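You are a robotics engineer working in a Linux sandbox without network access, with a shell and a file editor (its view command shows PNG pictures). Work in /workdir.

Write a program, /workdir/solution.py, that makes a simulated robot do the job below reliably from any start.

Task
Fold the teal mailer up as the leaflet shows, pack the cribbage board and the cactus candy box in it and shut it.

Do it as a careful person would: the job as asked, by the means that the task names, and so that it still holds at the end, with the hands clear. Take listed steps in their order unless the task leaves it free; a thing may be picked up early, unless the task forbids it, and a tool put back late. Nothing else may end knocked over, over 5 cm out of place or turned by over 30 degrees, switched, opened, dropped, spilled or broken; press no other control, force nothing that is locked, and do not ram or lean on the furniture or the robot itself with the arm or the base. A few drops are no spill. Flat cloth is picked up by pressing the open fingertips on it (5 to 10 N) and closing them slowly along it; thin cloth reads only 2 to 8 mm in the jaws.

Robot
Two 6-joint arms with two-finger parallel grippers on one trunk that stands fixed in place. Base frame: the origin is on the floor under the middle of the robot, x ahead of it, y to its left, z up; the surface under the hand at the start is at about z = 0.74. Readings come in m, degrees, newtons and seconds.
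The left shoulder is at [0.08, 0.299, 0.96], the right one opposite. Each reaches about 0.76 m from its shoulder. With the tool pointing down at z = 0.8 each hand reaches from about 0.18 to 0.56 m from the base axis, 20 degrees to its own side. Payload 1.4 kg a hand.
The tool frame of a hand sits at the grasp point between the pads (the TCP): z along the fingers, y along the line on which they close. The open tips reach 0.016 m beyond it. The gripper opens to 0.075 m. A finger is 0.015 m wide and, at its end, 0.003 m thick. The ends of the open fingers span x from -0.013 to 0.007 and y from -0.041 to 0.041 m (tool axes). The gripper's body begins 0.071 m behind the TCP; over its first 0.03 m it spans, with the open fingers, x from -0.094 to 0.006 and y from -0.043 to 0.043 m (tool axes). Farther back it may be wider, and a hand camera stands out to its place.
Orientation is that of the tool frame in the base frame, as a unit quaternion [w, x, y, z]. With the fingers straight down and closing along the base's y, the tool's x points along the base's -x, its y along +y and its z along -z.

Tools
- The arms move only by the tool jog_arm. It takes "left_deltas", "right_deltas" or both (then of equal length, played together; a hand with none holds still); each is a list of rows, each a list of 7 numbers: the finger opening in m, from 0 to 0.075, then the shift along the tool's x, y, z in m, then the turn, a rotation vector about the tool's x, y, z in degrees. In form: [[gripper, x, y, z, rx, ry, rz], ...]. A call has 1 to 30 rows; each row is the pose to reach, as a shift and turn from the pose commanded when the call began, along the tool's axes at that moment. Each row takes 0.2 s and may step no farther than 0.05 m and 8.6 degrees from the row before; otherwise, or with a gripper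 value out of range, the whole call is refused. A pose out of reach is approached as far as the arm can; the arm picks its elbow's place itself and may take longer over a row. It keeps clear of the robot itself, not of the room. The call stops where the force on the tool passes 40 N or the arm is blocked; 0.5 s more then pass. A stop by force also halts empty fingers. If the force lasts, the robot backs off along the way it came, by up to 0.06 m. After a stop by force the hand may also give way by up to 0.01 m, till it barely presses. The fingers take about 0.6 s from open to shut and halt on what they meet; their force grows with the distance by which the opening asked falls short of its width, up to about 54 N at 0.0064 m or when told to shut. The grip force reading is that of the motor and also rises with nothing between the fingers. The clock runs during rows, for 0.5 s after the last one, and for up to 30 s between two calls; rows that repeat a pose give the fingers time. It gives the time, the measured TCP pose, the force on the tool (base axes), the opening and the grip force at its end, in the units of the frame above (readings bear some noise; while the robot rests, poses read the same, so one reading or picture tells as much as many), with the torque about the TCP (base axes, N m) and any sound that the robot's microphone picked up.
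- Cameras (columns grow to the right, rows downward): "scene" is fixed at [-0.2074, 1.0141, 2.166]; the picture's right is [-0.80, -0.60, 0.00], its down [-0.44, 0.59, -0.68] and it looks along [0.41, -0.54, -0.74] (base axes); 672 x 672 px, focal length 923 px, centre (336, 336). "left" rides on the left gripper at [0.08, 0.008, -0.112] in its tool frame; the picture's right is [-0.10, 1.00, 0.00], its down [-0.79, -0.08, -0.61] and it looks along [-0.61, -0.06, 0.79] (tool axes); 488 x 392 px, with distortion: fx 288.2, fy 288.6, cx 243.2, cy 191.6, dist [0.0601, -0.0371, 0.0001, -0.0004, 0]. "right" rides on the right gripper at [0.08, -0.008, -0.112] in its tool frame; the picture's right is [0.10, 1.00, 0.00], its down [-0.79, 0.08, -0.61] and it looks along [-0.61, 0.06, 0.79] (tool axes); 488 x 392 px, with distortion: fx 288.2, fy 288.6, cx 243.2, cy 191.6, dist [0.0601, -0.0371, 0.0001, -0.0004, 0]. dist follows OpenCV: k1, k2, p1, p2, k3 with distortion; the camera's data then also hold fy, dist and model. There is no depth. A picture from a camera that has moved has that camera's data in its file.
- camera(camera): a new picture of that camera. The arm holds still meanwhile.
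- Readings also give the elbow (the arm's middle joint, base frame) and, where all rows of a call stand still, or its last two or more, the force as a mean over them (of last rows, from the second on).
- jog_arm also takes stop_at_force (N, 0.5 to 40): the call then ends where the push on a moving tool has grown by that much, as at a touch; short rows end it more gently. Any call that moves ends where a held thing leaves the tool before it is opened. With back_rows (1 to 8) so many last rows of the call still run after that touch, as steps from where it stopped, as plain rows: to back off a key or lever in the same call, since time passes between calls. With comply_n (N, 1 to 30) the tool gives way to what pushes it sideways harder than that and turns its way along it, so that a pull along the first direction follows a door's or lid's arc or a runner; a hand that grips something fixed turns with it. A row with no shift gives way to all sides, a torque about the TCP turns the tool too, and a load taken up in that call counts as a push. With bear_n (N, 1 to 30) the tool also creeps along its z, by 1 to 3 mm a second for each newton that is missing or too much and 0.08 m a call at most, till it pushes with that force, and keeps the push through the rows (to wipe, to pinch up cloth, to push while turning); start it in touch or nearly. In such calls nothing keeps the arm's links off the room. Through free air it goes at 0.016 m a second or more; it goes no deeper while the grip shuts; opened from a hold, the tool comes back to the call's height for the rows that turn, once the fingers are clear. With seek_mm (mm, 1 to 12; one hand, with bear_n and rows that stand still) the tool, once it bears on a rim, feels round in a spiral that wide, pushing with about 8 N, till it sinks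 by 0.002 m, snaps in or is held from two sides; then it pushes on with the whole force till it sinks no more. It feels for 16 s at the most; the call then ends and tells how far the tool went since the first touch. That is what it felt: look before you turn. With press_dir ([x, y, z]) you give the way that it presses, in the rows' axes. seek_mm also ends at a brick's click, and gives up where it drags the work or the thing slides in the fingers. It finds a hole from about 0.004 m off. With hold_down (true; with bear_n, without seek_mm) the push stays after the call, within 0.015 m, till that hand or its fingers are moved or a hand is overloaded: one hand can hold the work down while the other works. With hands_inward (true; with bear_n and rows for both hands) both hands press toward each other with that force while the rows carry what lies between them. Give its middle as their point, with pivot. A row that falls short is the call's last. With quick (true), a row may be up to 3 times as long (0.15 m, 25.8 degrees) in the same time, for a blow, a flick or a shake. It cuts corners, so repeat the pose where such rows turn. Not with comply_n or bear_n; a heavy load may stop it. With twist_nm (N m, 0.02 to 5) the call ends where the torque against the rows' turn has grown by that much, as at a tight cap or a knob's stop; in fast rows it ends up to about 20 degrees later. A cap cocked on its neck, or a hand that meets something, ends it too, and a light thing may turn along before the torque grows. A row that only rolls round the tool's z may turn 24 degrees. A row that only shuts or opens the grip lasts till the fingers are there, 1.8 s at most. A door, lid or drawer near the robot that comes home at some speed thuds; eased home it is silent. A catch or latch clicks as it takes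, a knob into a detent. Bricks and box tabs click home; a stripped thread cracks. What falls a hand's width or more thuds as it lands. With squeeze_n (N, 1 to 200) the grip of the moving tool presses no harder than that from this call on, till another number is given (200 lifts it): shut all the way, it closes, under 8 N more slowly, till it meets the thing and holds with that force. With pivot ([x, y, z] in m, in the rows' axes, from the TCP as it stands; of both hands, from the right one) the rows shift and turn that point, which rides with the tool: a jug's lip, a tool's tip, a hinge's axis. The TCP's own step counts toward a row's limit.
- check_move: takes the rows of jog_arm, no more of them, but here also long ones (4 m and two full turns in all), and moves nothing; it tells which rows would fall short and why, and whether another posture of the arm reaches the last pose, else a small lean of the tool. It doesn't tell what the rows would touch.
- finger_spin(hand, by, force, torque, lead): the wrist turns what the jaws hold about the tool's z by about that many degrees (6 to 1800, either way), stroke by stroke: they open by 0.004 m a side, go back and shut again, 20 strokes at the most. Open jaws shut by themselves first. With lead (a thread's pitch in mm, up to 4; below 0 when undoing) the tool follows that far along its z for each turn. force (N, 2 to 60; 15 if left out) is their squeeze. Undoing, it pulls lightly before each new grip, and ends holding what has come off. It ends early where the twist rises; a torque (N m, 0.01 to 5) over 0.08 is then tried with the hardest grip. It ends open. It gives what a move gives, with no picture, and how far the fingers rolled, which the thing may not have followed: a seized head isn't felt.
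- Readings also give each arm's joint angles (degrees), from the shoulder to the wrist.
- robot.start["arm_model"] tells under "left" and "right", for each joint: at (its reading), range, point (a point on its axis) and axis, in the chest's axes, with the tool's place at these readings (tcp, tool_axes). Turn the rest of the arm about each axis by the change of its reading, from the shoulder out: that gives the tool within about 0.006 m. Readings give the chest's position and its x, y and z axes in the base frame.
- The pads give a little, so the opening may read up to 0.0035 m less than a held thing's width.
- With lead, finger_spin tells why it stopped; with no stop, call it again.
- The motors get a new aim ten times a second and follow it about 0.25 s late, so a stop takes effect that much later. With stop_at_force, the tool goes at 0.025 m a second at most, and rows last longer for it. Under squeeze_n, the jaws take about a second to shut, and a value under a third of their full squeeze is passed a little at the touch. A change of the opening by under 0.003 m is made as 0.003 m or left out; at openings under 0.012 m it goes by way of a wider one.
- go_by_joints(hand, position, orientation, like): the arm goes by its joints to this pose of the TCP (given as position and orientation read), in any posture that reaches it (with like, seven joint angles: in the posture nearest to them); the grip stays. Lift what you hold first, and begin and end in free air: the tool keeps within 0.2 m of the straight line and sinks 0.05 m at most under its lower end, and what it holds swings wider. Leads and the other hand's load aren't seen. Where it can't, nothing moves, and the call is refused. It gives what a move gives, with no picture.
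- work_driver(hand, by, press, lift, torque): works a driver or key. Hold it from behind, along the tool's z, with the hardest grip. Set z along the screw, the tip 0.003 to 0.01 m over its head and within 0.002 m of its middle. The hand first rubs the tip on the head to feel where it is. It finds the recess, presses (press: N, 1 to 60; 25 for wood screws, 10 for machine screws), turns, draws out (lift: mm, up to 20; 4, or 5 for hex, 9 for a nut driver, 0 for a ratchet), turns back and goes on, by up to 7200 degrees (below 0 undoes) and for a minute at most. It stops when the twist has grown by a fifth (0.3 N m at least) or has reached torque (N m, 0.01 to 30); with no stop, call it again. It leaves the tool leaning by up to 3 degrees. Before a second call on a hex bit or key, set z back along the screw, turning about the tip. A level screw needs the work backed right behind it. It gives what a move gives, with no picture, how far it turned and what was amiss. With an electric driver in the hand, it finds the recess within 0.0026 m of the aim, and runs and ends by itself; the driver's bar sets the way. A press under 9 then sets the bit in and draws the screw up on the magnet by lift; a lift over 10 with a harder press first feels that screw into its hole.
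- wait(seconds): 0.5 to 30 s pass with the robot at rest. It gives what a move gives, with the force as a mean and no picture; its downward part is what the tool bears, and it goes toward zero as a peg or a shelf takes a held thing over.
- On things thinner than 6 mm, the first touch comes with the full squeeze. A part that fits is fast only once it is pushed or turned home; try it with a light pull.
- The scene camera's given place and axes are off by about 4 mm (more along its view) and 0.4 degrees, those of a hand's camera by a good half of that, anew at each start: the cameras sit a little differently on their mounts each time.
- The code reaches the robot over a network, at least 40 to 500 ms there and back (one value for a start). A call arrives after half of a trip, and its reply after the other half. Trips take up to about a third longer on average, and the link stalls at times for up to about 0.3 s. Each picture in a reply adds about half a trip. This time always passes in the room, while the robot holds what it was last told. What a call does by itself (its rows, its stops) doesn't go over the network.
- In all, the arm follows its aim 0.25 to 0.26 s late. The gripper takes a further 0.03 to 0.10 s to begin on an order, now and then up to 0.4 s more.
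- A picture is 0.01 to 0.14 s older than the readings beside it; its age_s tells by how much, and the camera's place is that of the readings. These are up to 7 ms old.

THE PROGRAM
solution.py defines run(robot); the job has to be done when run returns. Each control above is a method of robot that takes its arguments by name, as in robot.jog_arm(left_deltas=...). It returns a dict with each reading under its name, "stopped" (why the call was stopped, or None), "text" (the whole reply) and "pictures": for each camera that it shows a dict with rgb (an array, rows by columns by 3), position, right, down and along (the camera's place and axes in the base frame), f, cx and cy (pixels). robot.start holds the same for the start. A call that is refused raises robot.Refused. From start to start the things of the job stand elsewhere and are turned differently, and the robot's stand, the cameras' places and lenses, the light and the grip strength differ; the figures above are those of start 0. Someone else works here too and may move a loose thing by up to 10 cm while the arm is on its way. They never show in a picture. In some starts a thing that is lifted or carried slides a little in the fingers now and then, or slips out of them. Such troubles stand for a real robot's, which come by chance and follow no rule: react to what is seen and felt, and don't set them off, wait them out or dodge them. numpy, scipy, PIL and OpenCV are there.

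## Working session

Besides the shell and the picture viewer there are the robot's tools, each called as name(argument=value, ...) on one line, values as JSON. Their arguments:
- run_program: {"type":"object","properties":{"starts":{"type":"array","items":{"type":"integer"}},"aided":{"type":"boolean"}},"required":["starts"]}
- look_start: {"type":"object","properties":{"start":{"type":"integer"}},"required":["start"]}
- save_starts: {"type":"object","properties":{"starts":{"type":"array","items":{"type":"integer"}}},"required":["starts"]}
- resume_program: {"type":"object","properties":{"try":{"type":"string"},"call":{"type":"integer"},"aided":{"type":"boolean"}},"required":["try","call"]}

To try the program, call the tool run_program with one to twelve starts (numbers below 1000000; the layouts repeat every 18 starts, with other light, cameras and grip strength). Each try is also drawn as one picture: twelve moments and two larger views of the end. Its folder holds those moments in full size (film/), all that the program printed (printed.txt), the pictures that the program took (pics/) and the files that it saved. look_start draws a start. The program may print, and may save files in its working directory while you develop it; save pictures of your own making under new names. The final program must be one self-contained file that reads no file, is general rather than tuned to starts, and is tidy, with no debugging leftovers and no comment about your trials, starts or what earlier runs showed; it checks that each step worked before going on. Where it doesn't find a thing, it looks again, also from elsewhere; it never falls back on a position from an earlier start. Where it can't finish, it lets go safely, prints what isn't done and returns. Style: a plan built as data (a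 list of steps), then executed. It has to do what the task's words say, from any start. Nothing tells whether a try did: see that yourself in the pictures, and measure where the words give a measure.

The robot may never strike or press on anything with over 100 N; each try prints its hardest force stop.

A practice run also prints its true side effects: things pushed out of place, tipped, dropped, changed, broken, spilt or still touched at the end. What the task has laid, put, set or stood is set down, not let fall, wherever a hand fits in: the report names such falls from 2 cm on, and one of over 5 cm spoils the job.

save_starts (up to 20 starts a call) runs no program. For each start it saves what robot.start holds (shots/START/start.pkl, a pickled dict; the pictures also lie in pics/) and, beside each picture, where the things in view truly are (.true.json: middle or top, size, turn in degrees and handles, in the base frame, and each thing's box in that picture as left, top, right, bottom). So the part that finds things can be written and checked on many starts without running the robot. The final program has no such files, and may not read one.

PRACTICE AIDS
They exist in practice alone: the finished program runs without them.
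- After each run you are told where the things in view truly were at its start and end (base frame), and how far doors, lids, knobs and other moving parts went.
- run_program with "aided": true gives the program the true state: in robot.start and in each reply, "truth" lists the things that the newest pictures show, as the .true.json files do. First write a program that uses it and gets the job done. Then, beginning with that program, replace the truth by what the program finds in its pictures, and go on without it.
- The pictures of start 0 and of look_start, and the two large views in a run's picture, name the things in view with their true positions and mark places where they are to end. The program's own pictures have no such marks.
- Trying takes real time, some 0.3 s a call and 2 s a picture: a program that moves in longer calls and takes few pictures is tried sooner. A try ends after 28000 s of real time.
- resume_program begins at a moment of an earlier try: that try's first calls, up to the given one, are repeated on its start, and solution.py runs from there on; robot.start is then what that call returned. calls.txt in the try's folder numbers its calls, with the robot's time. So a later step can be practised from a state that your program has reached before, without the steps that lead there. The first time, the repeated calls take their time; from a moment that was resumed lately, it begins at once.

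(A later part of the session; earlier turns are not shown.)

```bash
cd /workdir && sed -n 113,148p runs/100_start11/log.txt | cut -c1-220; ls runs/100_start11 runs/100_start11/film
```

```text
== roll the left side wall over | call 325 t=590 real=216 cpu=23 | box[390 48 -102] err[2 4 0] fr=89 ba=89 li=3(-0) lfe=90(93) lbe=85 rfe=91 rbe=78(90) ro=85(90) rt=85 ri=92
    place [380 30 -95] usual (380, 30, -95) strain 0.00
  326 carry:1522 |r[37 -50 2] e[1 4 3] F[1 -0 7] g2.5/53 
  327 carry:1523 |r[54 -57 4] e[-8 -2 4] F[-2 0 2] g2.5/53 M[371 40 -93 2] 
  328 LOOK r 60/94 r[10 3 -1] box[377 41 -94] err[6 1 -1] fr=88 ba=89 li=5(-0) lfe=86(93) lbe=85 rfe=91 rbe=78(90) ro=84(90) rt=85 ri=92
  329 station:1560 |r[40 -52 2] e[-6 -1 4] F[-2 0 6] g2.5/54 
  330 raise_flat_side:1877 |l[-248 -6 66] e[-0 2 4] F[1 -3 -0] 
  331 LOOK l 211/243 l[-2 12 -3] box[373 40 -92] err[3 2 -0] fr=89 ba=91 li=-2 fl=6(-0) lfe=86(93) lbe=85 rfe=91 rbe=77(90) ro=97(90) rt=92(87) ri=92
  332 raise_flat_side:1880 |r[38 -48 9] e[-5 -0 4] F[-2 1 2] g2.5/53 |l[-238 -9 21] e[-2 -1 -1] F[1 -0 1] M[371 37 -93 8] 
  333 raise_flat_side:1881 |l[-194 -9 2] e[1 -1 -5] F[-1 1 -1] 
  334 raise_flat_side:1882 |r[41 -49 1] e[-3 -0 2] F[-0 -1 8] g2.5/53 M[372 33 -93 1] lo=9 lt=5 li=4
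  335 raise_flat_side:1884 |l[-79 -4 106] e[-0 -3 -1] F[-1 1 1] lbe=90 lo=90 lt=8
  336 LOOK l 152/185 l[-4 -7 3] box[375 35 -94] err[2 2 -0] fr=88 ba=91 li=-2 fl=5(-0) lfe=83(93) lbe=83(90) lo=91 lt=10 li=3(6) rfe=91 rbe=76(90) ro=93(90) rt=108(87) ri=92
  337 raise_flat_side:1887 |l[-67 -4 108] e[3 -1 4] F[-1 -1 2] g49.6/0 lt=21 li=12
  338 raise_flat_side:1888 |l[-45 -3 71] e[1 -0 -1] F[-1 -1 1] g49.6/0 lt=77
  339 LOOK l 108/147 l[0 -0 1] box[376 35 -94] err[3 3 -0] fr=89 ba=91 fl=4(-0) lfe=83(93) lbe=83(90) lo=90 lt=82(77) li=6(12) rfe=91 rbe=76(90) ro=92(90) rt=109(87) ri=92
  340 roll_side:1915 |l[-40 -4 54] e[0 2 1] F[-1 -1 2] g49.6/1 lt=99
  341 roll_side:1915 |l[-39 -2 36] e[1 3 3] F[-1 0 2] g49.6/0 li=30
  342 roll_side:1915 |l[-38 -1 23] e[1 2 3] F[-1 -0 3] g49.6/1 li=39
  343 roll_side:1917 |l[-73 0 21] e[0 3 1] F[0 1 0] g33.3/1 li=54
  344 LOOK l 45/55 l[1 0 -1] box[376 36 -94] err[3 4 0] fr=89 ba=91 fl=4(-0) lfe=83(92) lbe=83(90) lo=90 lt=85(99) li=68(54) rfe=91 rbe=76(90) ro=92(90) rt=109(87) ri=92
    ! {'stopped': 'stopped in row 6 (left hand): the held thing left the tool; the commanded pose is now the measured one', 'stopped in row 6 (left hand)': 'the held thing left the tool; the commanded pose is now the mea
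  346 roll_side:1920 |l[-81 -5 19] e[0 -2 -1] F[1 1 -0] g17.9/0 lfe=90 lt=70 li=107
  347 roll_side:1920 |l[-82 -5 20] e[2 -2 0] F[0 0 0] g12.9/0 
    ! {'stopped': 'stopped in row 4 (left hand): the held thing left the tool; the commanded pose is now the measured one', 'stopped in row 4 (left hand)': 'the held thing left the tool; the commanded pose is now the mea
  349 roll_side:1921 |l[-83 -6 20] e[1 -3 0] F[0 1 -0] g10.1/4 
    ! {'stopped': 'stopped in row 9 (left hand): the held thing left the tool; the commanded pose is now the measured one', 'heard': 'click', 'stopped in row 9 (left hand)': 'the held thing left the tool; the commanded p
  351 roll_side:1922 |l[-84 -4 17] e[1 -1 5] F[-2 -5 5] g8.7/46 lt=81 li=99
  352 roll_side:1923 |l[-85 -5 13] e[-0 -2 1] F[-0 -1 1] g25.5/0 
  353 roll_side:1924 |l[-86 -2 84] e[-1 1 -3] F[-0 1 -1] g25.5/0 
  354 inspect_side:1954 |l[-86 -25 118] e[-2 -1 -4] F[-0 0 1] g25.5/0 
  357 LOOK lrs 274/327 l[-1 -1 0] r[-0 -0 2] box[376 36 -94] err[2 4 0] fr=89 ba=89 li=3(0) lfe=83(90) lbe=83(90) lo=89 lt=89(81) li=92(98) rfe=91 rbe=70(90) ro=90 rt=105(87) ri=82(93) rw=4(1)
    inspect lo90>89 lt87>89 li92>92 274/327
  358 rest:1200 |l[-264 -106 191] e[4 -2 0] F[0 -0 -1] g25.5/0 
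# pack the cribbage board
== pack the cribbage board | call 358 t=641 real=290 cpu=29 | box[376 36 -94] err[2 4 0] fr=89 ba=89 li=3(0) lfe=83(90) lbe=83(90) lo=89 lt=89(81) li=92(98) rfe=91 rbe=70(90) ro=90 rt=105(87) ri=82(93) rw=4(1)
runs/100_start11:
calls.txt
film
film.png
log.txt
looks
moves.pkl
pics
printed.txt
solution.py

runs/100_start11/film:
00_404s.png
01_426s.png
02_451s.png
03_475s.png
04_476s.png
05_496s.png
06_550s.png
07_581s.png
08_584s.png
09_615s.png
10_637s.png
11_641s.png
```

```bash
cd /workdir && cat src/p3.py
```

```text
# ------------------------------------------------------------------------------------------- the table and the items

def hue(rgb):
    """0 for red to 1 for yellow."""
    return (rgb[..., 1] - rgb[..., 2]) / np.maximum(rgb[..., 0] - rgb[..., 2], 1)


def is_warm(rgb):
    return (rgb[..., 0] > 50) & (rgb[..., 0] > 1.07 * rgb[..., 2]) & (hue(rgb) > .3) & (hue(rgb) < 1.1)


def is_brown(rgb):
    return is_warm(rgb) & (rgb[..., 0] > 1.3 * rgb[..., 2]) & (hue(rgb) < .75)


def is_table(rgb, tint):
    return is_brown(rgb) & (abs(hue(rgb) - tint) < .08)


def filled(mask, size):
    return cv2.morphologyEx(np.uint8(mask), cv2.MORPH_CLOSE, np.ones((size, size), np.uint8)) > 0


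def pale_wood(view):
    """Pixels that are yellower and much brighter than the table around them: all of them, and the sure ones."""
    rgb, table = view.rgb, np.float32(view.table & is_table(view.rgb, view.tint))
    around = cv2.blur(rgb[..., 1] * table, (121, 121)) / (cv2.blur(table, (121, 121)) + 1e-6)
    yellow = is_warm(rgb) & ((hue(rgb) > view.tint + .07) | (rgb[..., 0] > 250)) & (rgb[..., 2] > .4 * rgb[..., 0])
    return yellow & (rgb[..., 1] > 1.3 * around), yellow & (rgb[..., 1] > 1.45 * around)


def pink(view):
    """Pixels that may be pink, and those that surely are."""
    red, green, blue = np.moveaxis(view.rgb, 2, 0)
    return (red > 1.12 * green + 8) & (blue > green), (red > 1.3 * green + 10) & (blue > 1.12 * green + 3)


class Item:
    """A box-shaped thing to pack. `place` is its x, y and yaw in the room, `floor` the height of its underside."""

    def __init__(self, name, size, colour):
        self.name, self.size, self.colour = name, np.array(size), colour
        self.shape = [block(*np.outer(size[:2], (-.5, .5)), (0, size[2]))]
        self.place, self.floor, self.packed = None, TABLE, False

    @property
    def pose(self):
        return lying(*self.place, self.floor)

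    @property
    def side(self):
        return -1 if self.place[1] > 0 else 1

    def mask(self, view, camera):
        """The patches of its colour that are not too large or too small for it, with their holes filled."""
        maybe, sure = self.colour(view)
        maybe = cv2.morphologyEx(np.uint8(filled(maybe & view.table & ~view.hidden, 3)), cv2.MORPH_OPEN, np.ones((3, 3)))
        mask = np.zeros_like(maybe)
        for border in cv2.findContours(maybe, cv2.RETR_EXTERNAL, cv2.CHAIN_APPROX_SIMPLE)[0]:
            hull = cv2.convexHull(border)
            width, length = sorted(cv2.minAreaRect(np.float32(view.on_plane(camera, hull[:, 0], TABLE + 15)[:, :2]))[1])
            patch = cv2.fillConvexPoly(np.zeros_like(mask), hull, 1)
            if 12 < width < self.size[1] + 45 and length < self.size[0] + 50 and sure[patch > 0].mean() > .15:
                mask |= patch
        return mask > 0

    def distance(self, points):
        return norm(np.maximum(abs(apply(inv(lying(*self.place)), points)[..., :2]) - self.size[:2] / 2, 0), axis=-1)


def table_edge(tops, places, axis, default):
    """The first place, going outward along an axis of pictures from above, at which the table ends in a long line."""
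    order = np.argsort(abs(places - 600 * (axis == 0)))
    votes = seen = np.zeros(len(places) - 6)
    for rgb, sight, table in tops:
        rgb, sight, table = (np.moveaxis(image, axis, 0)[order] for image in (np.log(rgb + 20), sight, table))
        sharp, lasting = norm(rgb[2:-4] - rgb[4:-2], axis=2) > .2, norm(rgb[:-6] - rgb[6:], axis=2) > .25
        clear = table[:-6] & sight[6:]
        votes, seen = votes + (clear & sharp & lasting).sum(1), seen + clear.sum(1)
    ends = places[order][3:-3][(votes > 20) & (votes > .5 * seen)]
    return ends[0] if len(ends) else default


def stand_corner(tops, xs, ys, default):
    """The near left corner of the leaflet's stand: the end of the line where the table meets white card."""
    bare = np.any([table for _, _, table in tops], 0)
    border = []
    for rgb, sight, table in tops:
        white = sight & (rgb.min(2) > .75 * rgb.max(2)) & (rgb.min(2) > 90)
        rows, columns = np.nonzero(table[:-8] & ~white[1:-7] & white[2:-6] & ~bare[8:])
        border += list(zip(xs[rows + 2], ys[columns]))
    if len(border) < 25:
        return default
    border = np.array(border)
    lines = (abs(border @ (1, slope) - x) < 8 for slope in np.arange(-.15, .151, .025) for x in xs)
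    foot = border[max(lines, key=np.count_nonzero)]
    foot = foot[(abs(foot[:, 1, None] - foot[:, 1]) < 30).sum(1) > 5]
    if len(foot) < 20:
        return default
    end = foot[:, 1].max()
    return np.array([np.median(foot[foot[:, 1] > end - 100, 0]) - 5, end + 10.])


class Room:
    """What limits the work: the table's edges, the leaflet's stand and the robot's own shelf."""
    LEAN, STAND_LENGTH = rad(35), 360

    def __init__(self):
        self.front, self.left, self.right = 150, 580, -580
        self.stand = np.array([900., -700])
        self.berth = 0

    def measure(self, views, cameras):
        def tops(xs, ys):
            points = np.stack([*np.meshgrid(xs, ys, indexing='ij'), np.full((len(xs), len(ys)), TABLE)], -1)
            for view, camera in zip(views, cameras):
                rgb, sight = view.from_above(camera, points)
                yield rgb, sight & ~is_teal(rgb), sight & is_table(rgb, view.tint)

        xs = np.arange(130, 370, 5)
        self.front = table_edge(tops(xs, np.arange(-440, 440, 5)), xs, 0, self.front)
        xs, ys = np.arange(self.front + 20, self.front + 260, 5), np.arange(380, 600, 5)
        self.left = table_edge(tops(xs, ys), ys, 1, self.left)
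        self.right = table_edge(tops(xs, -ys), -ys, 1, self.right)
        xs, ys = np.arange(380, 780, 5), np.arange(-600, 200, 5)
        self.stand = stand_corner(list(tops(xs, ys)), xs, ys, self.stand)

    def table_in(self, view, camera):
        """The part of a picture that shows the table top, up to the height of what lies on it."""
        x, y = self.stand
        top = self.STAND_LENGTH * np.array([np.sin(self.LEAN), 0, np.cos(self.LEAN)])
        foot = block((x, x + top[0]), (y, y - 430), [TABLE])
        table = block((self.front, 790), (self.right, self.left), (TABLE, TABLE + 20))
        return view.paint(inv(camera), [table]) > view.paint(inv(camera), [np.r_[foot, foot[:2] + top]])

    def stand_distance(self, points):
        x, z = points[..., 0] - self.stand[0], points[..., 2] - TABLE
        sin, cos = np.sin(self.LEAN), np.cos(self.LEAN)
        gaps = np.stack([z * sin - x * cos, x * sin + z * cos - self.STAND_LENGTH, points[..., 1] - self.stand[1]])
        return norm(np.maximum(gaps, 0), axis=0) + np.minimum(gaps.max(0), 0)

    def clearance(self, balls):
        shelf = norm(np.maximum(np.maximum(SHELF.min(0) - balls[:, :3], balls[:, :3] - SHELF.max(0)), 0), axis=1)
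        shoulders = norm([balls[:, 0] - 80, abs(balls[:, 1]) - 300, np.maximum(abs(balls[:, 2] - 940) - 30, 0)], axis=0)
        return (np.min([shelf - self.berth, shoulders - 45, self.stand_distance(balls[:, :3])], 0) - balls[:, 3]).min()


def card_clearance(balls, box, angles):
    """The least distance of balls from the mailer and the table."""
    least = balls[:, 2] - TABLE
    for name, panel in PANELS.items():
        local = apply(inv(box @ panel_frame(angles, name)), balls[:, :3])
        least = np.minimum(least, np.hypot(np.maximum(outside(panel, local), 0), local[:, 2] - CARD / 2))
    return (least - balls[:, 3]).min()


def ball_clearance(a, b):
    return (cdist(a[:, :3], b[:, :3]) - a[:, 3:] - b[:, 3]).min()


# ------------------------------------------------------------------------------------------------------------ the hands

class Hand:
    """One arm. Its joints are soft, so forces are made by sending it beyond the pose at which it is to stand."""
    STIFFNESS = 1000 * np.array([80, 80, 80, 10, 10, 10])
    FRICTION = rad([.2, .6, .6, .5, .5, .4])
    UPPER_ARM = 8

    def __init__(self, job, name, side):
        self.job, self.name, self.side = job, name, side
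        self.arm = Arm(job.reading, name)
        self.gap = self.opening
        self.sag, self.heading = np.zeros((2, 6))
        self.grip = self.load = None
        self.bend = 90
        self.mount_errors = []
        self.pictured_at = self.joints()
        self.relax()

    def relax(self):
        """Takes the measured pose as the commanded one, as the robot does after a stop."""
        self.sent, self.target = self.read_pose(), self.joints()
        self.force, self.torque, self.contact = np.zeros((3, 3))

    @property
    def other(self):
        return self.job.hands[-self.side]

    @property
    def opening(self):
        return 1000 * self.job.reading[self.name + '_finger_gap']

    def read_pose(self):
        w, x, y, z = self.job.reading[self.name + '_orientation']
        position = 1000 * np.array(self.job.reading[self.name + '_position'])
        return frame(Rotation.from_quat([x, y, z, w]).as_matrix(), position) @ TIP

    def joints(self):
        return self.arm.solve(self.read_pose(), rad(self.job.reading[self.name + '_joint angles'])[Arm.JOINTS])[0]

    def at(self, q=None):
        """The true pose in the room, now or at other joint angles."""
        return self.job.estimate.fingertips(self, self.joints() if q is None else q)

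    def goal(self, base=None):
        """The pose at which the hand is to stand, in the mailer's frame."""
        return inv(self.job.box if base is None else base) @ self.at(self.target)

    def point(self, spot=(0, 0, 0)):
        """Where a spot of the hand is, in the mailer's frame."""
        return apply(inv(self.job.box) @ self.at(), spot)

    def aim(self, camera, lean_x, lean_y):
        """An orientation given for the left hand, mirrored for the right one."""
        return aim(camera, lean_x, lean_y) if self.side < 0 else aim(180 - camera, -lean_x, lean_y)

    def solve(self, goal, q=None):
        q = self.arm.solve(goal)[0] if q is None else q
        for _ in range(2):
            q, miss = self.arm.solve(self.arm.forward(q) @ inv(self.at(q)) @ goal, q)
        return q, miss

    def loaded(self, q, force, torque=(0, 0, 0)):
        return q + np.r_[force, torque] @ self.arm.jacobian(q, self.contact)[1] / self.STIFFNESS

    def joint_margin(self, q):
        return np.degrees(min((q - self.arm.low).min(), (self.arm.high - q).min(), q[2] - rad(20)))

    def balls(self, q, gap):
        """The hand and the arm below the elbow."""
        cloud = apply(self.at(q), hand_cloud(self.side, 15 * round(gap / 15)))
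        return np.r_[np.insert(cloud, 3, 2, 1), self.arm.links(q)[self.UPPER_ARM:]]

    def plan(self, path=None, gap=None, force=None, torque=None, base=None, speed=30, rate=6, rows=None, hold=1,
             learn=True):
        """Rows of pose and gap that follow `path`, `speed` mm and `rate` degrees a row, or so many `rows` a pose.

        Poses, forces and torques are given in `base`, by default the mailer's frame. Gaps and forces may be lists
        like the path. With `learn`, a move without force also measures the arm's sag.
        """
        base = self.job.box if base is None else base
        gaps = np.ravel(self.gap if gap is None else gap)
        gaps = np.r_[self.gap if np.ndim(gap) else gaps[0], gaps]
        if path is None and force is None:
            self.gap = gaps[-1]
            return self, [(self.sent, self.gap)] * (1 + hold), False
        start = self.at(self.target)
        poses = [start, *([start] if path is None else base @ np.reshape(path, (-1, 4, 4)))]
        forces = [self.force, *([self.force] if force is None else np.reshape(force, (-1, 3)) @ base[:3, :3].T)]
        torques = [self.torque, self.torque if torque is None else base[:3, :3] @ torque]
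        keys = [[values[min(k, len(values) - 1)] for values in (poses, gaps, forces, torques)]
                for k in range(max(len(poses), len(forces)))]
        result, q, heading = [], self.target, self.heading
        for a, b in zip(keys, keys[1:]):
            count = rows or int(max(*apart(a[0], b[0]) / (speed, rate), norm(b[2] - a[2]) / 2.5) - 1e-3) + 1
            for t in np.arange(1, count + 1) / count:
                width, push, twist_ = ((1 - t) * u + t * v for u, v in zip(a[1:], b[1:]))
                last, (q, miss) = q, self.solve(blend(a[0], b[0], t), q)
                if miss > 6:
                    raise Trouble(f'the {self.name} hand cannot reach')
                heading = np.clip(heading + (q - last) / rad(.15), -1, 1)
                wanted = self.loaded(q, push, twist_) + self.sag + self.FRICTION * heading
                result.append((self.arm.forward(np.clip(wanted, self.arm.low + .005, self.arm.high - .005)), width))
        self.target, self.heading = q, heading
        _, self.gap, self.force, self.torque = keys[-1]
        return self, result + result[-1:] * hold, learn and not self.force.any() and not self.grip

    def go(self, *args, **options):
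        self.job.send(self.plan(*args, **options))

    def route(self, goal, gap, base=None):
        """Poses in the room on a way by the joints to `goal` that keeps clear of everything."""
        job, goal = self.job, (self.job.box if base is None else base) @ goal
        end, miss = self.solve(goal)
        if miss > 6:
            raise Trouble(f'the {self.name} hand cannot reach')
        others, box, angles = self.other.balls(self.other.target, self.other.gap), job.box, job.angles

        def clearance(q):
            balls = self.balls(q, max(gap, self.gap))
            return min(card_clearance(balls, box, angles), job.room.clearance(balls), ball_clearance(balls, others))

        def sampled(stops, step):
            return [a + (b - a) * t for a, b in zip(stops, stops[1:])
                    for t in np.linspace(0, 1, 2 + int(abs(b - a).max() / rad(step)))[1:]]

        def cost(stops):
            way = sampled(stops, 5)
            wanted = [min(30, *(room + 1.2 * np.degrees(abs(q - near).max()) for near, room in ends)) for q in way]
            return len(way), sum(max(0, want - clearance(q)) ** 2 for q, want in zip(way, wanted)) / 10

        ends = [(q, clearance(q) - 3) for q in (self.target, end)]
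        best = [self.target, end]
        length, danger = cost(best)
        rest = self.solve(rest_pose(self))[0]
        backed = [self.solve(drawn_back(self.at(q), 50), q)[0] for q in best]
        for trial in range(30):
            if danger < 1 or danger < 8 and trial > 6:
                break
            share = job.random.uniform(.2, 1.1)
            via = (1 - share) * blend_joints(self.target, end, job.random.random()) + share * rest
            via = np.clip(via + job.random.normal(0, rad(trial / 2), 6), self.arm.low + .1, self.arm.high - .1)
            stops = [self.target, *backed[:trial % 2], via, *backed[1:1 + trial // 2 % 2], end]
            if sum(result := cost(stops)) < length + danger:
                best, (length, danger) = stops, result
        return [self.at(q) for q in sampled(best, 12)]

    def travel(self, goal, gap=None, base=None):
        gap = self.gap if gap is None else gap
        self.go(self.route(goal, gap, base), gap, base=ROOM, speed=42, rate=8)

    def look(self, needed=False):
        return self.job.look(self, needed)

    def calibrate_mount(self, view):
        """Sets the camera's place on the hand by where the open fingertips show in its picture."""
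        if self.opening > 74.5 and len(self.mount_errors) < 5:
            guesses = view.pixels(apply(inv(view.mount), [(6.3, y, -3.4) for y in (-38.75, 38.75)]))
            pixels = [fingertip_pixel(view.rgb, guess) for guess in guesses]
            if all(pixel is not None for pixel in pixels):
                rays = view.rays(pixels) @ view.mount[:3, :3].T
                rays /= rays[:, 2:]
                middle = view.mount[:3, 3] + rays.mean(0) * 77.5 / norm(rays[0] - rays[1])
                self.mount_errors.append((6.3, .7, -3.4) - middle)
        if self.mount_errors:
            view.mount[:3, 3] += np.median(self.mount_errors, 0)


def shortfall(margins):
    return (np.maximum(1 - np.array(margins), 0) ** 2).sum()


def blend_joints(a, b, t):
    return a + (b - a) * t


def rest_pose(hand):
    return put((290, -310 * hand.side, TABLE + 190), aim(180))


def viewpoint(target, orientation, distance):
    """The hand's pose from which its camera sees `target` above the fingertips."""
    return put(target, orientation, np.array([80, 0, -128]) + distance * turn(Y, -20) @ Z)


# -------------------------------------------------------------------------------------------------------------- the job

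def merit(fit):
    _, found, due = fit
    return 2 * found - due


class Job:
    """The robot, what is known of the scene, and the ways to move and to look that all steps share."""

    def __init__(self, robot):
        self.robot, self.reading, self.sounds = robot, robot.start, ''
        self.random = np.random.default_rng(0)
        self.estimate = Estimate()
        self.hands = {side: Hand(self, name, side) for name, side in (('left', -1), ('right', 1))}
        self.left, self.right = self.hands.values()
        self.items = {item.name: item for item in (Item('cribbage board', (115, 42, 17), pale_wood),
                                                   Item('candy box', (95, 55, 19), pink))}
        self.room = Room()
        self.done = set()

    @property
    def box(self):
        return self.estimate.box

    @property
    def angles(self):
        return self.estimate.angles

    def call(self, tool, **arguments):
        try:
            reply = getattr(self.robot, tool)(**arguments)
        except self.robot.Refused as refusal:
            raise Trouble(f'refused: {refusal}') from refusal
        self.reading = {**self.reading, **reply}
        self.sounds += reply.get('heard', '')
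        return reply

    def wait(self, seconds):
        self.call('wait', seconds=seconds)

    def send(self, *plans):
        """Plays the rows that the hands have planned, together."""
        count = max(len(rows) for _, rows, _ in plans)
        ways = {hand: rows + rows[-1:] * (count - len(rows)) for hand, rows, _ in plans}
        pending = [{hand: rows[k] for hand, rows in ways.items()} for k in range(count)]
        while pending:
            last = {hand: hand.sent for hand in pending[0]}
            for k, row in enumerate(pending):
                size = max((apart(last[h] @ inv(TIP), row[h][0] @ inv(TIP)) / (47, 8.3)).max() for h in row)
                if size > 1:
                    row = {h: (blend(last[h], row[h][0], 1 / np.ceil(size)), row[h][1]) for h in row}
                    pending.insert(k, row)
                last = {hand: row[hand][0] for hand in row}
            batch, deltas = pending[:30], {}
            for hand in batch[0]:
                steps = [TIP @ inv(hand.sent) @ row[hand][0] @ inv(TIP) for row in batch]
                deltas[hand.name + '_deltas'] = [
                    np.r_[np.clip(row[hand][1], 0, 75) / 1000, step[:3, 3] / 1000, np.degrees(rotvec(step))].tolist()
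                    for row, step in zip(batch, steps)]
            reply = self.call('jog_arm', **deltas)
            for hand in batch[0]:
                hand.sent = batch[-1][hand][0]
            if reply['stopped'] and 'held thing' in reply['text'] and not any(hand.load for hand in ways):
                row = int(re.search(r'stopped in row (\d+)', reply['text']).group(1))
                still = {hand: (hand.sent, hand.gap) for hand in self.hands.values()}
                pending = [{**still, **rest} for rest in pending[min(row, len(pending) - 1):]]
                for hand in self.hands.values():
                    hand.sent = hand.read_pose()
            elif reply['stopped'] or any('out of reach' in key for key in reply):
                for hand in self.hands.values():
                    hand.relax()
                self.room.berth += 8 * ("robot's body" in reply['text'])
                raise Trouble(f'a move was stopped: {reply["stopped"] or "out of reach"}')
            else:
                pending = pending[30:]
        for hand, _, learn in plans:
            if learn:
                hand.sag = np.clip(hand.sag + np.clip(hand.target - hand.joints(), -rad(1.5), rad(1.5)), -rad(3), rad(3))

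    def view(self, hand=None, reply=None):
        """A picture of a hand's camera or, without a hand, of the scene camera."""
        name = hand.name if hand else 'scene'
        view = View((reply or self.call('camera', camera=name))['pictures'][name])
        if hand:
            view.hand, view.joints, view.mount = hand, hand.joints(), inv(hand.read_pose()) @ view.mount
            hand.calibrate_mount(view)
            view.hide(view.mount, hand_shape(hand.side, hand.opening)[:-2], 4)
        camera = self.estimate.camera(view)
        view.hide(camera, [SHELF], 5)
        ball = np.r_[np.eye(3), -np.eye(3), block(*[(-.6, .6)] * 3)]
        for each in self.hands.values():
            view.hide(camera, [b[:3] + b[3] * ball for b in each.arm.links(each.joints())], 5)
            if each is not hand:
                view.hide(inv(each.at()) @ camera, hand_shape(each.side, each.opening), 5)
        view.table = self.room.table_in(view, camera)
        middle = view.paint(inv(camera), [block((290, 600), (-450, 450), [TABLE])]) > view.hidden
        hues = hue(view.rgb[middle & is_brown(view.rgb)])
        view.tint = np.median(hues) if len(hues) else .5
        return view

    def fit(self, views, estimate):
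        """An estimate after those of the pictures that bear it out, and the outline points found and due in all."""
        total, joints = np.zeros(2), {hand: hand.pictured_at for hand in self.hands.values()}
        for view in views:
            estimate = estimate.copy()
            if view.hand:
                estimate.move_arm(view.hand.side, norm(view.joints - joints[view.hand]))
                joints[view.hand] = view.joints
            best, found, due = first = estimate.fitted(view, self.random)
            if due > 20 and found < .75 * due:
                best, found, due = max(first, *(estimate.fitted(view, self.random) for _ in range(2)), key=merit)
            estimate = best if found >= max(15, .5 * due) else estimate
            total += found, due
        return estimate, *total

    def take_in(self, *views):
        """Updates the estimate if the pictures bear it out, and tells whether they do."""
        estimate, found, due = plain = self.fit(views, self.estimate)
        if found < .8 * due:
            estimate, found, due = max(plain, self.fit(views, self.estimate.shaken()), key=merit)
        if found < max(15, .5 * due):
            return False
        self.estimate = estimate
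        for view in views:
            if view.hand:
                view.hand.pictured_at = view.joints
        return True

    def find_mailer(self, views, anywhere=False):
        """Searches the pictures for the mailer, near its last place or anywhere; tells whether it was found."""
        cameras, masks = [self.estimate.camera(view) for view in views], [is_teal(view.rgb) for view in views]
        matcher, before = Matcher(views, cameras, masks, mailer_shape(self.angles)), self.estimate
        near = place_of(self.box) + self.random.normal(0, (50, 50, 15), (150, 3))
        seeds = matcher.seeds(self.random, 500) if anywhere else near
        if len(seeds):
            self.estimate = before.shaken()
            self.estimate.move_box(20, 5, matcher.best(self.random, seeds, (35, 35, 10), 120 if anywhere else 40))
            if self.take_in(*views):
                return True
        self.estimate = before
        return False

    def find_item(self, item, views, floor=TABLE):
        """Searches the pictures for an item; tells whether it was found."""
        cameras = map(self.estimate.camera, views)
        sights = [(view, camera, mask) for view, camera in zip(views, cameras) if (mask := item.mask(view, camera)).any()]
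        if not sights:
            return False
        matcher = Matcher(*zip(*sights), item.shape, floor)
        place = matcher.best(self.random, matcher.seeds(self.random, 250), (15, 15, 12), 50)
        score, seen = matcher.cover(place)
        if seen < 80 or score < .25 * seen:
            return False
        if item.place is not None:
            place[2] = item.place[2] + wrap(2 * (place[2] - item.place[2])) / 2
        item.place, item.floor = place, floor
        return True

    def look(self, hand, needed=False):
        """Corrects the estimate from a hand's camera. If the mailer has been moved, the step begins again."""
        view = self.view(hand)
        if self.take_in(view):
            return True
        before = self.box
        if self.find_mailer([view, self.view(hand.other), self.view()]):
            if (apart(before, self.box) > (25, 12)).any():
                raise Trouble('the mailer is not where it was')
            return True
        if needed:
            raise Trouble('the mailer is not to be seen')
        return False

    def inspect(self, hands, *outcomes):
        """Adopts the outcome, a dict of crease: (angle, doubt), that new pictures bear out best.

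        The first outcome is the likeliest.
        """
        views, results = [self.view(hand) for hand in hands], []
        for outcome in outcomes:
            estimate = self.estimate.shaken()
            for crease, belief in outcome.items():
                estimate.expect(crease, *belief)
            results.append((merit(self.fit(views, estimate)) + 8 * (not results), estimate))
        _, self.estimate = max(results, key=lambda result: result[0])
        if not self.take_in(*views) and not self.find_mailer(views):
            raise Trouble('the mailer does not look as it should')

    def strain(self, base, stages, solved=None):
        """How badly poses suit the arms and the room. A stage is a list of (hand, pose, force) that occur together."""
        solved, margins = {} if solved is None else solved, []
        for k, stage in enumerate(stages):
            bodies = []
            for hand, pose, force in stage:
                q, miss = hand.solve(base @ pose, solved.get((k, hand)))
                solved[k, hand] = q if miss < 1 else None
                bodies.append(hand.balls(q, 15))
                joints = min(hand.joint_margin(q), hand.joint_margin(hand.loaded(q, base[:3, :3] @ force)))
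                margins += [(joints - miss) / 7, self.room.clearance(bodies[-1]) / 18]
            if len(bodies) == 2:
                margins.append(ball_clearance(*bodies) / 12)
        return shortfall(margins)

    def best_place(self, usual, stages, supports=()):
        """The mailer's x, y and yaw, near the usual ones, that suit those stages and have `supports` on the table."""
        scale, solved, shape = np.array([50, 50, 15]), {}, np.concatenate(mailer_shape(self.angles))

        def cost(step):
            box = lying(*usual + scale * step)
            margins = [(apply(box, (*point, 0))[0] - self.room.front) / 15 for point in supports]
            margins.append(self.room.stand_distance(apply(box, shape)).min() / 20)
            return self.strain(box, stages, solved) + shortfall(margins) + .15 * step @ step

        options = dict(initial_simplex=np.r_[[0 * X], .5 * np.eye(3)], xatol=.08, fatol=.02, maxfev=70)
        return usual + scale * minimize(cost, np.zeros(3), method='Nelder-Mead', options=options).x
```

```bash
cd /workdir && cat src/p2.py
```

```text
# ------------------------------------------------------------------------------------------------------------ pictures

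class View:
    """A picture without lens distortion.

    `hidden` marks the robot in it, `table` the free table top, and `tint` is the table's hue in its light.
    """

    def __init__(self, picture):
        self.focal = np.array([picture['f'], picture.get('fy', picture['f'])])
        self.centre = np.array([picture['cx'], picture['cy']]) - .5
        self.size = np.array(picture['rgb'].shape[1::-1])
        matrix = np.r_[np.c_[np.diag(self.focal), self.centre], [Z]]
        maps = cv2.initUndistortRectifyMap(matrix, np.array(picture.get('dist', np.zeros(5)), float), None, matrix,
                                           tuple(map(int, self.size)), cv2.CV_32FC1)
        self.rgb = cv2.remap(picture['rgb'], *maps, cv2.INTER_CUBIC, borderMode=cv2.BORDER_REPLICATE).astype(np.float32)
        self.mount = frame(rigid([picture[k] for k in ('right', 'down', 'along')]), 1000 * np.array(picture['position']))
        self.hand = self.joints = self.table = self.tint = None
        self.hidden = np.zeros(self.rgb.shape[:2], bool)

    def pixels(self, local):
        return self.focal * local[..., :2] / np.maximum(local[..., 2:], 1) + self.centre

    def rays(self, pixels):
        return np.insert((np.asarray(pixels, float) - self.centre) / self.focal, 2, 1, -1)

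    def on_plane(self, camera, pixels, height):
        rays = self.rays(pixels) @ camera[:3, :3].T
        return camera[:3, 3] + rays * ((height - camera[2, 3]) / np.minimum(rays[:, 2:], -1e-3))

    def paint(self, pose, pieces, scale=1, near=15):
        """The mask of convex pieces whose frame lies at `pose` in the camera's."""
        mask = np.zeros(self.size[::-1] // scale, np.uint8)
        for piece in pieces:
            points = apply(pose, piece)
            if points[:, 2].min() < near:
                a, b = points[points[:, 2] >= near][:, None], points[points[:, 2] < near]
                if not len(a):
                    continue
                cuts = a + (b - a) * (a[..., 2:] - near) / (a[..., 2:] - b[:, 2:])
                points = np.r_[a[:, 0], cuts.reshape(-1, 3)]
            hull = cv2.convexHull((8 * ((self.pixels(points) + .5) / scale - .5)).astype(np.int32))
            cv2.fillConvexPoly(mask, hull, 1, shift=3)
        return mask

    def hide(self, camera, pieces, margin):
        mask = cv2.dilate(self.paint(inv(camera), pieces), np.ones((2 * margin + 1,) * 2, np.uint8))
        self.hidden |= mask > 0

    def from_above(self, camera, points):
        """The colours at a grid of points of the room, and which of them are in sight."""
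        local = apply(inv(camera), points)
        pixels = self.pixels(local).astype(np.float32)
        free = cv2.remap(np.uint8(~self.hidden), pixels, None, cv2.INTER_NEAREST)
        return cv2.remap(self.rgb, pixels, None, cv2.INTER_LINEAR), (free > 0) & (local[..., 2] > 30)


def tealness(rgb):
    return (rgb[..., 1:].min(-1) - rgb[..., 0]) / (rgb.max(-1) + 10)


def is_teal(rgb):
    return tealness(rgb) > .3


def fingertip_pixel(rgb, guess, reach=22):
    """The middle of the last 30 square pixels of a dark fingertip, or None if its background is not plain."""
    def share(patch, finger, ground):
        return (ground - patch) @ (ground - finger) / (norm(ground - finger) ** 2 + 1e-6)

    def grown(mask, size):
        return cv2.dilate(mask, np.ones((size, size), np.uint8))

    left, top = np.round(guess).astype(int) - reach
    window = rgb[top:top + 2 * reach + 8, left:left + 2 * reach]
    finger = np.median(window[window.max(2) <= np.percentile(window.max(2), 8)], 0)
    ground = np.median(window[:8].reshape(-1, 3), 0)
    labels = cv2.connectedComponents(np.uint8(share(window, finger, ground) > .5))[1]
    if norm(ground - finger) < 40 or not labels[-1].any():
        return None
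    mask = np.uint8(labels == np.bincount(labels[-1][labels[-1] > 0]).argmax())
    row, column = rows[0], int(columns[rows <= rows[0] + 1].mean())
    if not (6 <= row <= 2 * reach - 8 and 10 < column < 2 * reach - 10):
        return None
    patch, mask = (image[row - 6:row + 12, column - 10:column + 11] for image in (window, mask))
    ring, core = grown(mask, 9) > grown(mask, 5), grown(1 - mask, 3) == 0
    if core.sum() < 8:
        return None
    cover = share(patch, np.median(patch[core], 0), np.median(patch[ring], 0))
    fine = cv2.resize(cover * grown(mask, 5), None, fx=8, fy=8, interpolation=cv2.INTER_CUBIC) > .5
    end = np.argwhere(fine)[:30 * 64, ::-1]
    if cover[ring].std() > .15 or len(end) < 30 * 64:
        return None
    return (end.mean(0) + .5) / 8 - .5 + (left + column - 10, top + row - 6)


def teal_edges(view, pixels, normals, ranges):
    """For each point, up to three offsets along its normal at which teal ends; 1000 where there are fewer."""
    half = np.ceil(ranges.max()) + 4
    offsets = np.arange(-half, half + .1, .5)
    at = (pixels[:, None] + normals[:, None] * offsets[:, None]).T[::-1]
    red, green, blue = np.moveaxis(view.rgb, 2, 0)
    amount, teal, hidden = (map_coordinates(image, at, order=1, cval=np.nan).T for image in (
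        np.maximum((green + blue) / 2 - red, 0), tealness(view.rgb), np.float32(view.hidden)))
    drop = np.nan_to_num((amount[:, 4:-8] - amount[:, 8:-4]) / (np.maximum(amount[:, :-12], amount[:, 2:-10]) + 10))
    beyond = np.minimum(np.minimum(teal[:, 8:-4], teal[:, 10:-2]), teal[:, 12:])
    offsets = offsets[6:-6]
    good = (drop > .2) & (teal[:, 1:-11] > .3) & (beyond < .3) & (hidden[:, 6:-6] < .5)
    good &= (drop >= np.roll(drop, 1, 1)) & (drop > np.roll(drop, -1, 1)) & (abs(offsets) <= ranges[:, None] + .5)
    best = np.argsort(-drop * good, 1)[:, :3].clip(1, len(offsets) - 2)
    before, peak, after = (np.take_along_axis(drop, best + k, 1) for k in (-1, 0, 1))
    fraction = np.clip(.5 * (before - after) / np.minimum(before - 2 * peak + after, -1e-6), -1, 1)
    return np.where(np.take_along_axis(good, best, 1), offsets[best] + fraction / 2 + .3, 1000)


def consensus(jacobian, offsets, tolerance, random, count=300):
    """The unknowns, each of unit spread, that put most edge points on one of their offsets."""
    u, s, v = np.linalg.svd(jacobian, full_matrices=False)
    size = int(np.clip((s > 2 * tolerance).sum(), 1, 16))
    basis = u[:, :size] * s[:size]
    guesses, spreads = np.zeros((count, size)), np.tile(np.eye(size), (count, 1, 1))
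    found = np.flatnonzero(offsets.min(1) < 500)
    for _ in range(2 * size + 8):
        pick = random.choice(found, count)
        gain = np.einsum('nij,nj->ni', spreads, basis[pick])
        variance = (gain * basis[pick]).sum(1, keepdims=True) + tolerance ** 2
        error = offsets[pick] - (guesses * basis[pick]).sum(1, keepdims=True)
        choice = (error ** 2 / variance / 2 - random.gumbel(size=error.shape)).argmin(1)
        error = np.take_along_axis(error, choice[:, None], 1)
        weight = gain / variance * (error ** 2 < 9 * variance)
        guesses += weight * error
        spreads -= weight[:, :, None] * gain[:, None]
    misses = abs(offsets[found] - (guesses @ basis[found].T)[..., None]).min(2)
    scores = np.exp(-(misses / tolerance) ** 2 / 2).sum(1) - .7 * (guesses ** 2).sum(1)
    return v[:size].T @ guesses[scores.argmax()]


class Matcher:
    """Scores places of a shape by the pixels of its colour that it covers, less the other pixels that it covers."""

    def __init__(self, views, cameras, masks, shape, height=TABLE, scale=2):
        self.views, self.cameras, self.masks = views, cameras, masks
        self.shape, self.height, self.scale = shape, height, scale
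        self.votes = [cv2.resize(np.float32(2 * mask - 1) * ~view.hidden, tuple(map(int, view.size // scale)),
                                 interpolation=cv2.INTER_AREA) for view, mask in zip(views, masks)]

    def cover(self, place):
        """The score, and the number of pixels in sight, of the shape at x, y, yaw."""
        total = np.zeros(2)
        for view, camera, votes in zip(self.views, self.cameras, self.votes):
            under = votes[view.paint(inv(camera) @ lying(*place, self.height), self.shape, self.scale) > 0]
            total += under.sum(), np.count_nonzero(under)
        return total

    def seeds(self, random, count):
        """Random places at which the colour shows on the table."""
        points = np.concatenate([
            view.on_plane(camera, np.argwhere(mask & view.table & ~view.hidden)[:, ::-1], self.height + 10)
            for view, camera, mask in zip(self.views, self.cameras, self.masks)])
        return np.c_[random.choice(points[:, :2], count), random.uniform(-180, 180, count)] if len(points) else []

    def best(self, random, places, spread, brood, rounds=9):
        """The best place near any of `places`, by ever finer random search from the best of each heading."""
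        scored = [(self.cover(place)[0], *place) for place in places]
        for k in range(rounds):
            leaders = {wrap(entry[3]) // 24: entry for entry in sorted(scored)}
            parents = np.array(sorted(leaders.values(), reverse=True)[:max(1, 10 - 2 * k)])[:, 1:]
            trials = random.choice(parents, brood) + random.normal(0, spread, (brood, 3)) * .7 ** k
            scored += [(self.cover(place)[0], *place) for place in trials]
        return np.array(max(scored)[1:])


# -------------------------------------------------------------------------------------------------------- the estimate

class Estimate:
    """Kalman filter on the arms' errors, the mailer's place, its creases and the scene camera's error.

    An arm's error is: joint offsets, a twist at the hand, a twist at the shoulder, and a twist that fades as it moves.
    """
    ARMS = {-1: slice(0, 24), 1: slice(24, 48)}
    BOX, ANGLES, SCENE = slice(48, 54), slice(54, 70), slice(70, 76)
    PLAY = np.r_[1, 1, 1, rad([.2] * 3)]

    def __init__(self):
        arm = np.r_[rad([1.5, 2, 2, 3, 3, 3]), 3, 3, 3, rad([.4, .4, 1]), 12, 12, 12, rad([.3, .7, .3]), self.PLAY]
        self.state = np.zeros(76)
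        self.state[50] = TABLE
        self.cov = np.diag(np.r_[arm, arm, 5, 5, 2, rad([.1, .1, 1] + [.2] * 16), 3, 3, 6, rad([.3] * 3)] ** 2)

    def copy(self):
        other = Estimate()
        other.state, other.cov = self.state.copy(), self.cov.copy()
        return other

    @property
    def box(self):
        values = self.state[self.BOX]
        return frame(rot(values[5] * Z) @ rot([*values[3:5], 0]), values[:3])

    @property
    def angles(self):
        return dict(zip(CREASES, np.degrees(self.state[self.ANGLES])))

    def doubt(self, crease):
        index = self.ANGLES.start + CREASES.index(crease)
        return np.degrees(np.sqrt(self.cov[index, index]))

    def expect(self, crease, angle, doubt):
        index = self.ANGLES.start + CREASES.index(crease)
        self.cov[index], self.cov[:, index] = 0, 0
        self.state[index], self.cov[index, index] = rad(angle), rad(doubt) ** 2

    def move_box(self, mm, degrees, place=None):
        """Allows for an unseen slide of the mailer, to `place` if that is given."""
        if place is not None:
            self.state[[48, 49, 53]] = *place[:2], rad(place[2])
        self.cov[[48, 49, 53], [48, 49, 53]] += mm ** 2, mm ** 2, rad(degrees) ** 2

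    def shaken(self):
        """A copy that allows for the small slides and bends which any touch may bring."""
        other, up = self.copy(), [crease for crease, angle in self.angles.items() if angle > 20]
        other.move_box(3, 1.5)
        doubts = [6 if crease in up else 3 if any(rides_on(crease, wall) for wall in up) else .2 for crease in CREASES]
        other.cov[self.ANGLES, self.ANGLES] += np.diag(rad(doubts) ** 2)
        return other

    def move_arm(self, side, travel):
        kept = .98 * np.exp(-travel / rad(60))
        part = slice(self.ARMS[side].start + 18, self.ARMS[side].stop)
        self.state[part] *= kept
        self.cov[part] *= kept
        self.cov[:, part] *= kept
        self.cov[part, part] += np.diag(self.PLAY ** 2 * (1 - kept ** 2))

    def fingertips(self, hand, q):
        error = self.state[self.ARMS[hand.side]]
        shoulder = shift(hand.arm.points[0])
        return (shoulder @ twist(error[12:18]) @ inv(shoulder) @ hand.arm.forward(q + error[:6])
                @ twist(error[6:12] + error[18:]))

    def camera(self, view):
        if view.hand is None:
            return view.mount @ twist(self.state[self.SCENE])
        return self.fingertips(view.hand, view.joints) @ view.mount

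    def camera_jacobian(self, view):
        jacobian, back = np.zeros((6, len(self.state))), inv(self.camera(view))
        part = self.SCENE if view.hand is None else self.ARMS[view.hand.side]
        for index in range(part.start, part.stop):
            self.state[index] += 1e-5
            step = back @ self.camera(view)
            self.state[index] -= 1e-5
            jacobian[:, index] = np.r_[step[:3, 3], step[2, 1], step[0, 2], step[1, 0]] / 1e-5
        return jacobian

    def outline(self, view):
        """Where teal should end in a picture: pixels, their outward normals, and how those move with the state."""
        camera, box, angles = self.camera(view), self.box, self.angles
        eye, owner, crease = camera[:3, 3], OUTLINE[:, 0].astype(int), OUTLINE[:, 5] > 0
        frames = np.array([box @ panel_frame(angles, name) for name in PANELS])
        axes, origins = frames[owner, :3, :3], frames[owner, :3, 3]
        facing = np.sign(((eye - origins) * axes[..., 2]).sum(1) - CARD / 2)
        points = np.einsum('kij,kj->ki', axes, np.c_[OUTLINE[:, 1:3], CARD / 2 * (1 + facing * ~crease)]) + origins
        outward = np.einsum('kij,kj->ki', axes[..., :2], OUTLINE[:, 3:5])
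        across = unit(np.cross(np.cross(axes[..., 2], outward), points - eye))
        across *= np.sign((across * outward).sum(1, keepdims=True))
        points += across * CARD / 2 * crease[:, None]
        local, side = apply(inv(camera), points), across @ camera[:3, :3]
        pixels, normals = view.pixels(local), unit(side[:, :2])
        gradient = across * view.focal[0] / np.maximum(local[:, 2:] * norm(side[:, :2], axis=1, keepdims=True), 1)

        rays = points + 3 * across / norm(gradient, axis=1, keepdims=True) - eye
        behind = np.full(len(points), np.inf)
        for k, panel in enumerate(PANELS.values()):
            start, ways = apply(inv(frames[k]), eye), rays @ frames[k, :3, :3]
            for face in (0, CARD):
                t = (face - start[2]) / (ways[:, 2] + 1e-9)
                hits = (t > 0) & (owner != k) & (outside(panel, start + t[:, None] * ways) < 0)
                behind[hits] = np.minimum(behind, (t - 1) * norm(rays, axis=1))[hits]
        cut_shows = (-CARD * facing * (gradient * axes[..., 2]).sum(1) > 1.5) & ~crease
        usable = np.isinf(behind) | cut_shows & (behind > 4)
        usable &= (local[:, 2] > 30) & (abs((unit(points - eye) * axes[..., 2]).sum(1)) > .15)
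        usable &= ((pixels > 6) & (pixels < view.size - 7)).all(1)
        usable[usable] = ~view.hidden[tuple(np.round(pixels[usable]).astype(int).T[::-1])]

        points, gradient = points[usable], gradient[usable]
        wrench = np.c_[gradient @ camera[:3, :3], np.cross(points - eye, gradient) @ camera[:3, :3]]
        jacobian = -wrench @ self.camera_jacobian(view)
        jacobian[:, self.BOX] = np.c_[gradient, np.cross(points - box[:3, 3], gradient) @ box[:3, :3]]
        for k, name in enumerate(CREASES):
            pivot, axis = apply(frames[k + 1], PANELS[name].pivot), frames[k + 1, :3, :3] @ PANELS[name].axis
            jacobian[:, self.ANGLES.start + k] = RIDES[owner[usable], k] * (np.cross(points - pivot, gradient) @ axis)
        return pixels[usable], normals[usable], jacobian

    def fitted(self, view, random):
        """The estimate after a picture, with the numbers of outline points that were found and that were due."""
        new, info, root = self.copy(), np.linalg.inv(self.cov), np.linalg.cholesky(self.cov)
        for cap in (50, 25, 10, 4, 2.5, 2):
            pixels, normals, jacobian = new.outline(view)
            if len(pixels) < 10:
                return self, 0, len(pixels)
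            spread = norm(jacobian @ root, axis=1)
            if cap > 10 and 6 * spread.max() < cap:
                continue
            offsets = teal_edges(view, pixels, normals, np.clip(3.5 * spread, 2, cap))
            if (offsets.min(1) < 500).sum() < 10:
                return self, 0, len(pixels)
            home, step, tolerance = self.state - new.state, np.zeros(len(info)), max(cap / 15, .8)
            if cap >= 10:
                step = home + root @ consensus(jacobian @ root, offsets - (jacobian @ home)[:, None], tolerance, random)
            for slack in (2, 1.4, 1):
                nearest = abs(offsets - (jacobian @ step)[:, None]).argmin(1)
                chosen = offsets[np.arange(len(offsets)), nearest]
                misses = chosen - jacobian @ step
                weights = (abs(misses) < 20) / (1 + (misses / slack / tolerance) ** 2) ** 2 / max(1, tolerance) ** 2
                normal = info + jacobian.T @ (jacobian * weights[:, None])
                step = np.linalg.solve(normal, jacobian.T @ (weights * chosen) + info @ home)
            new.state += step
        cov = np.linalg.inv(normal)
        new.cov = (cov + cov.T) / 2
        return new, int((abs(misses) < 1.2).sum()), len(pixels)
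```

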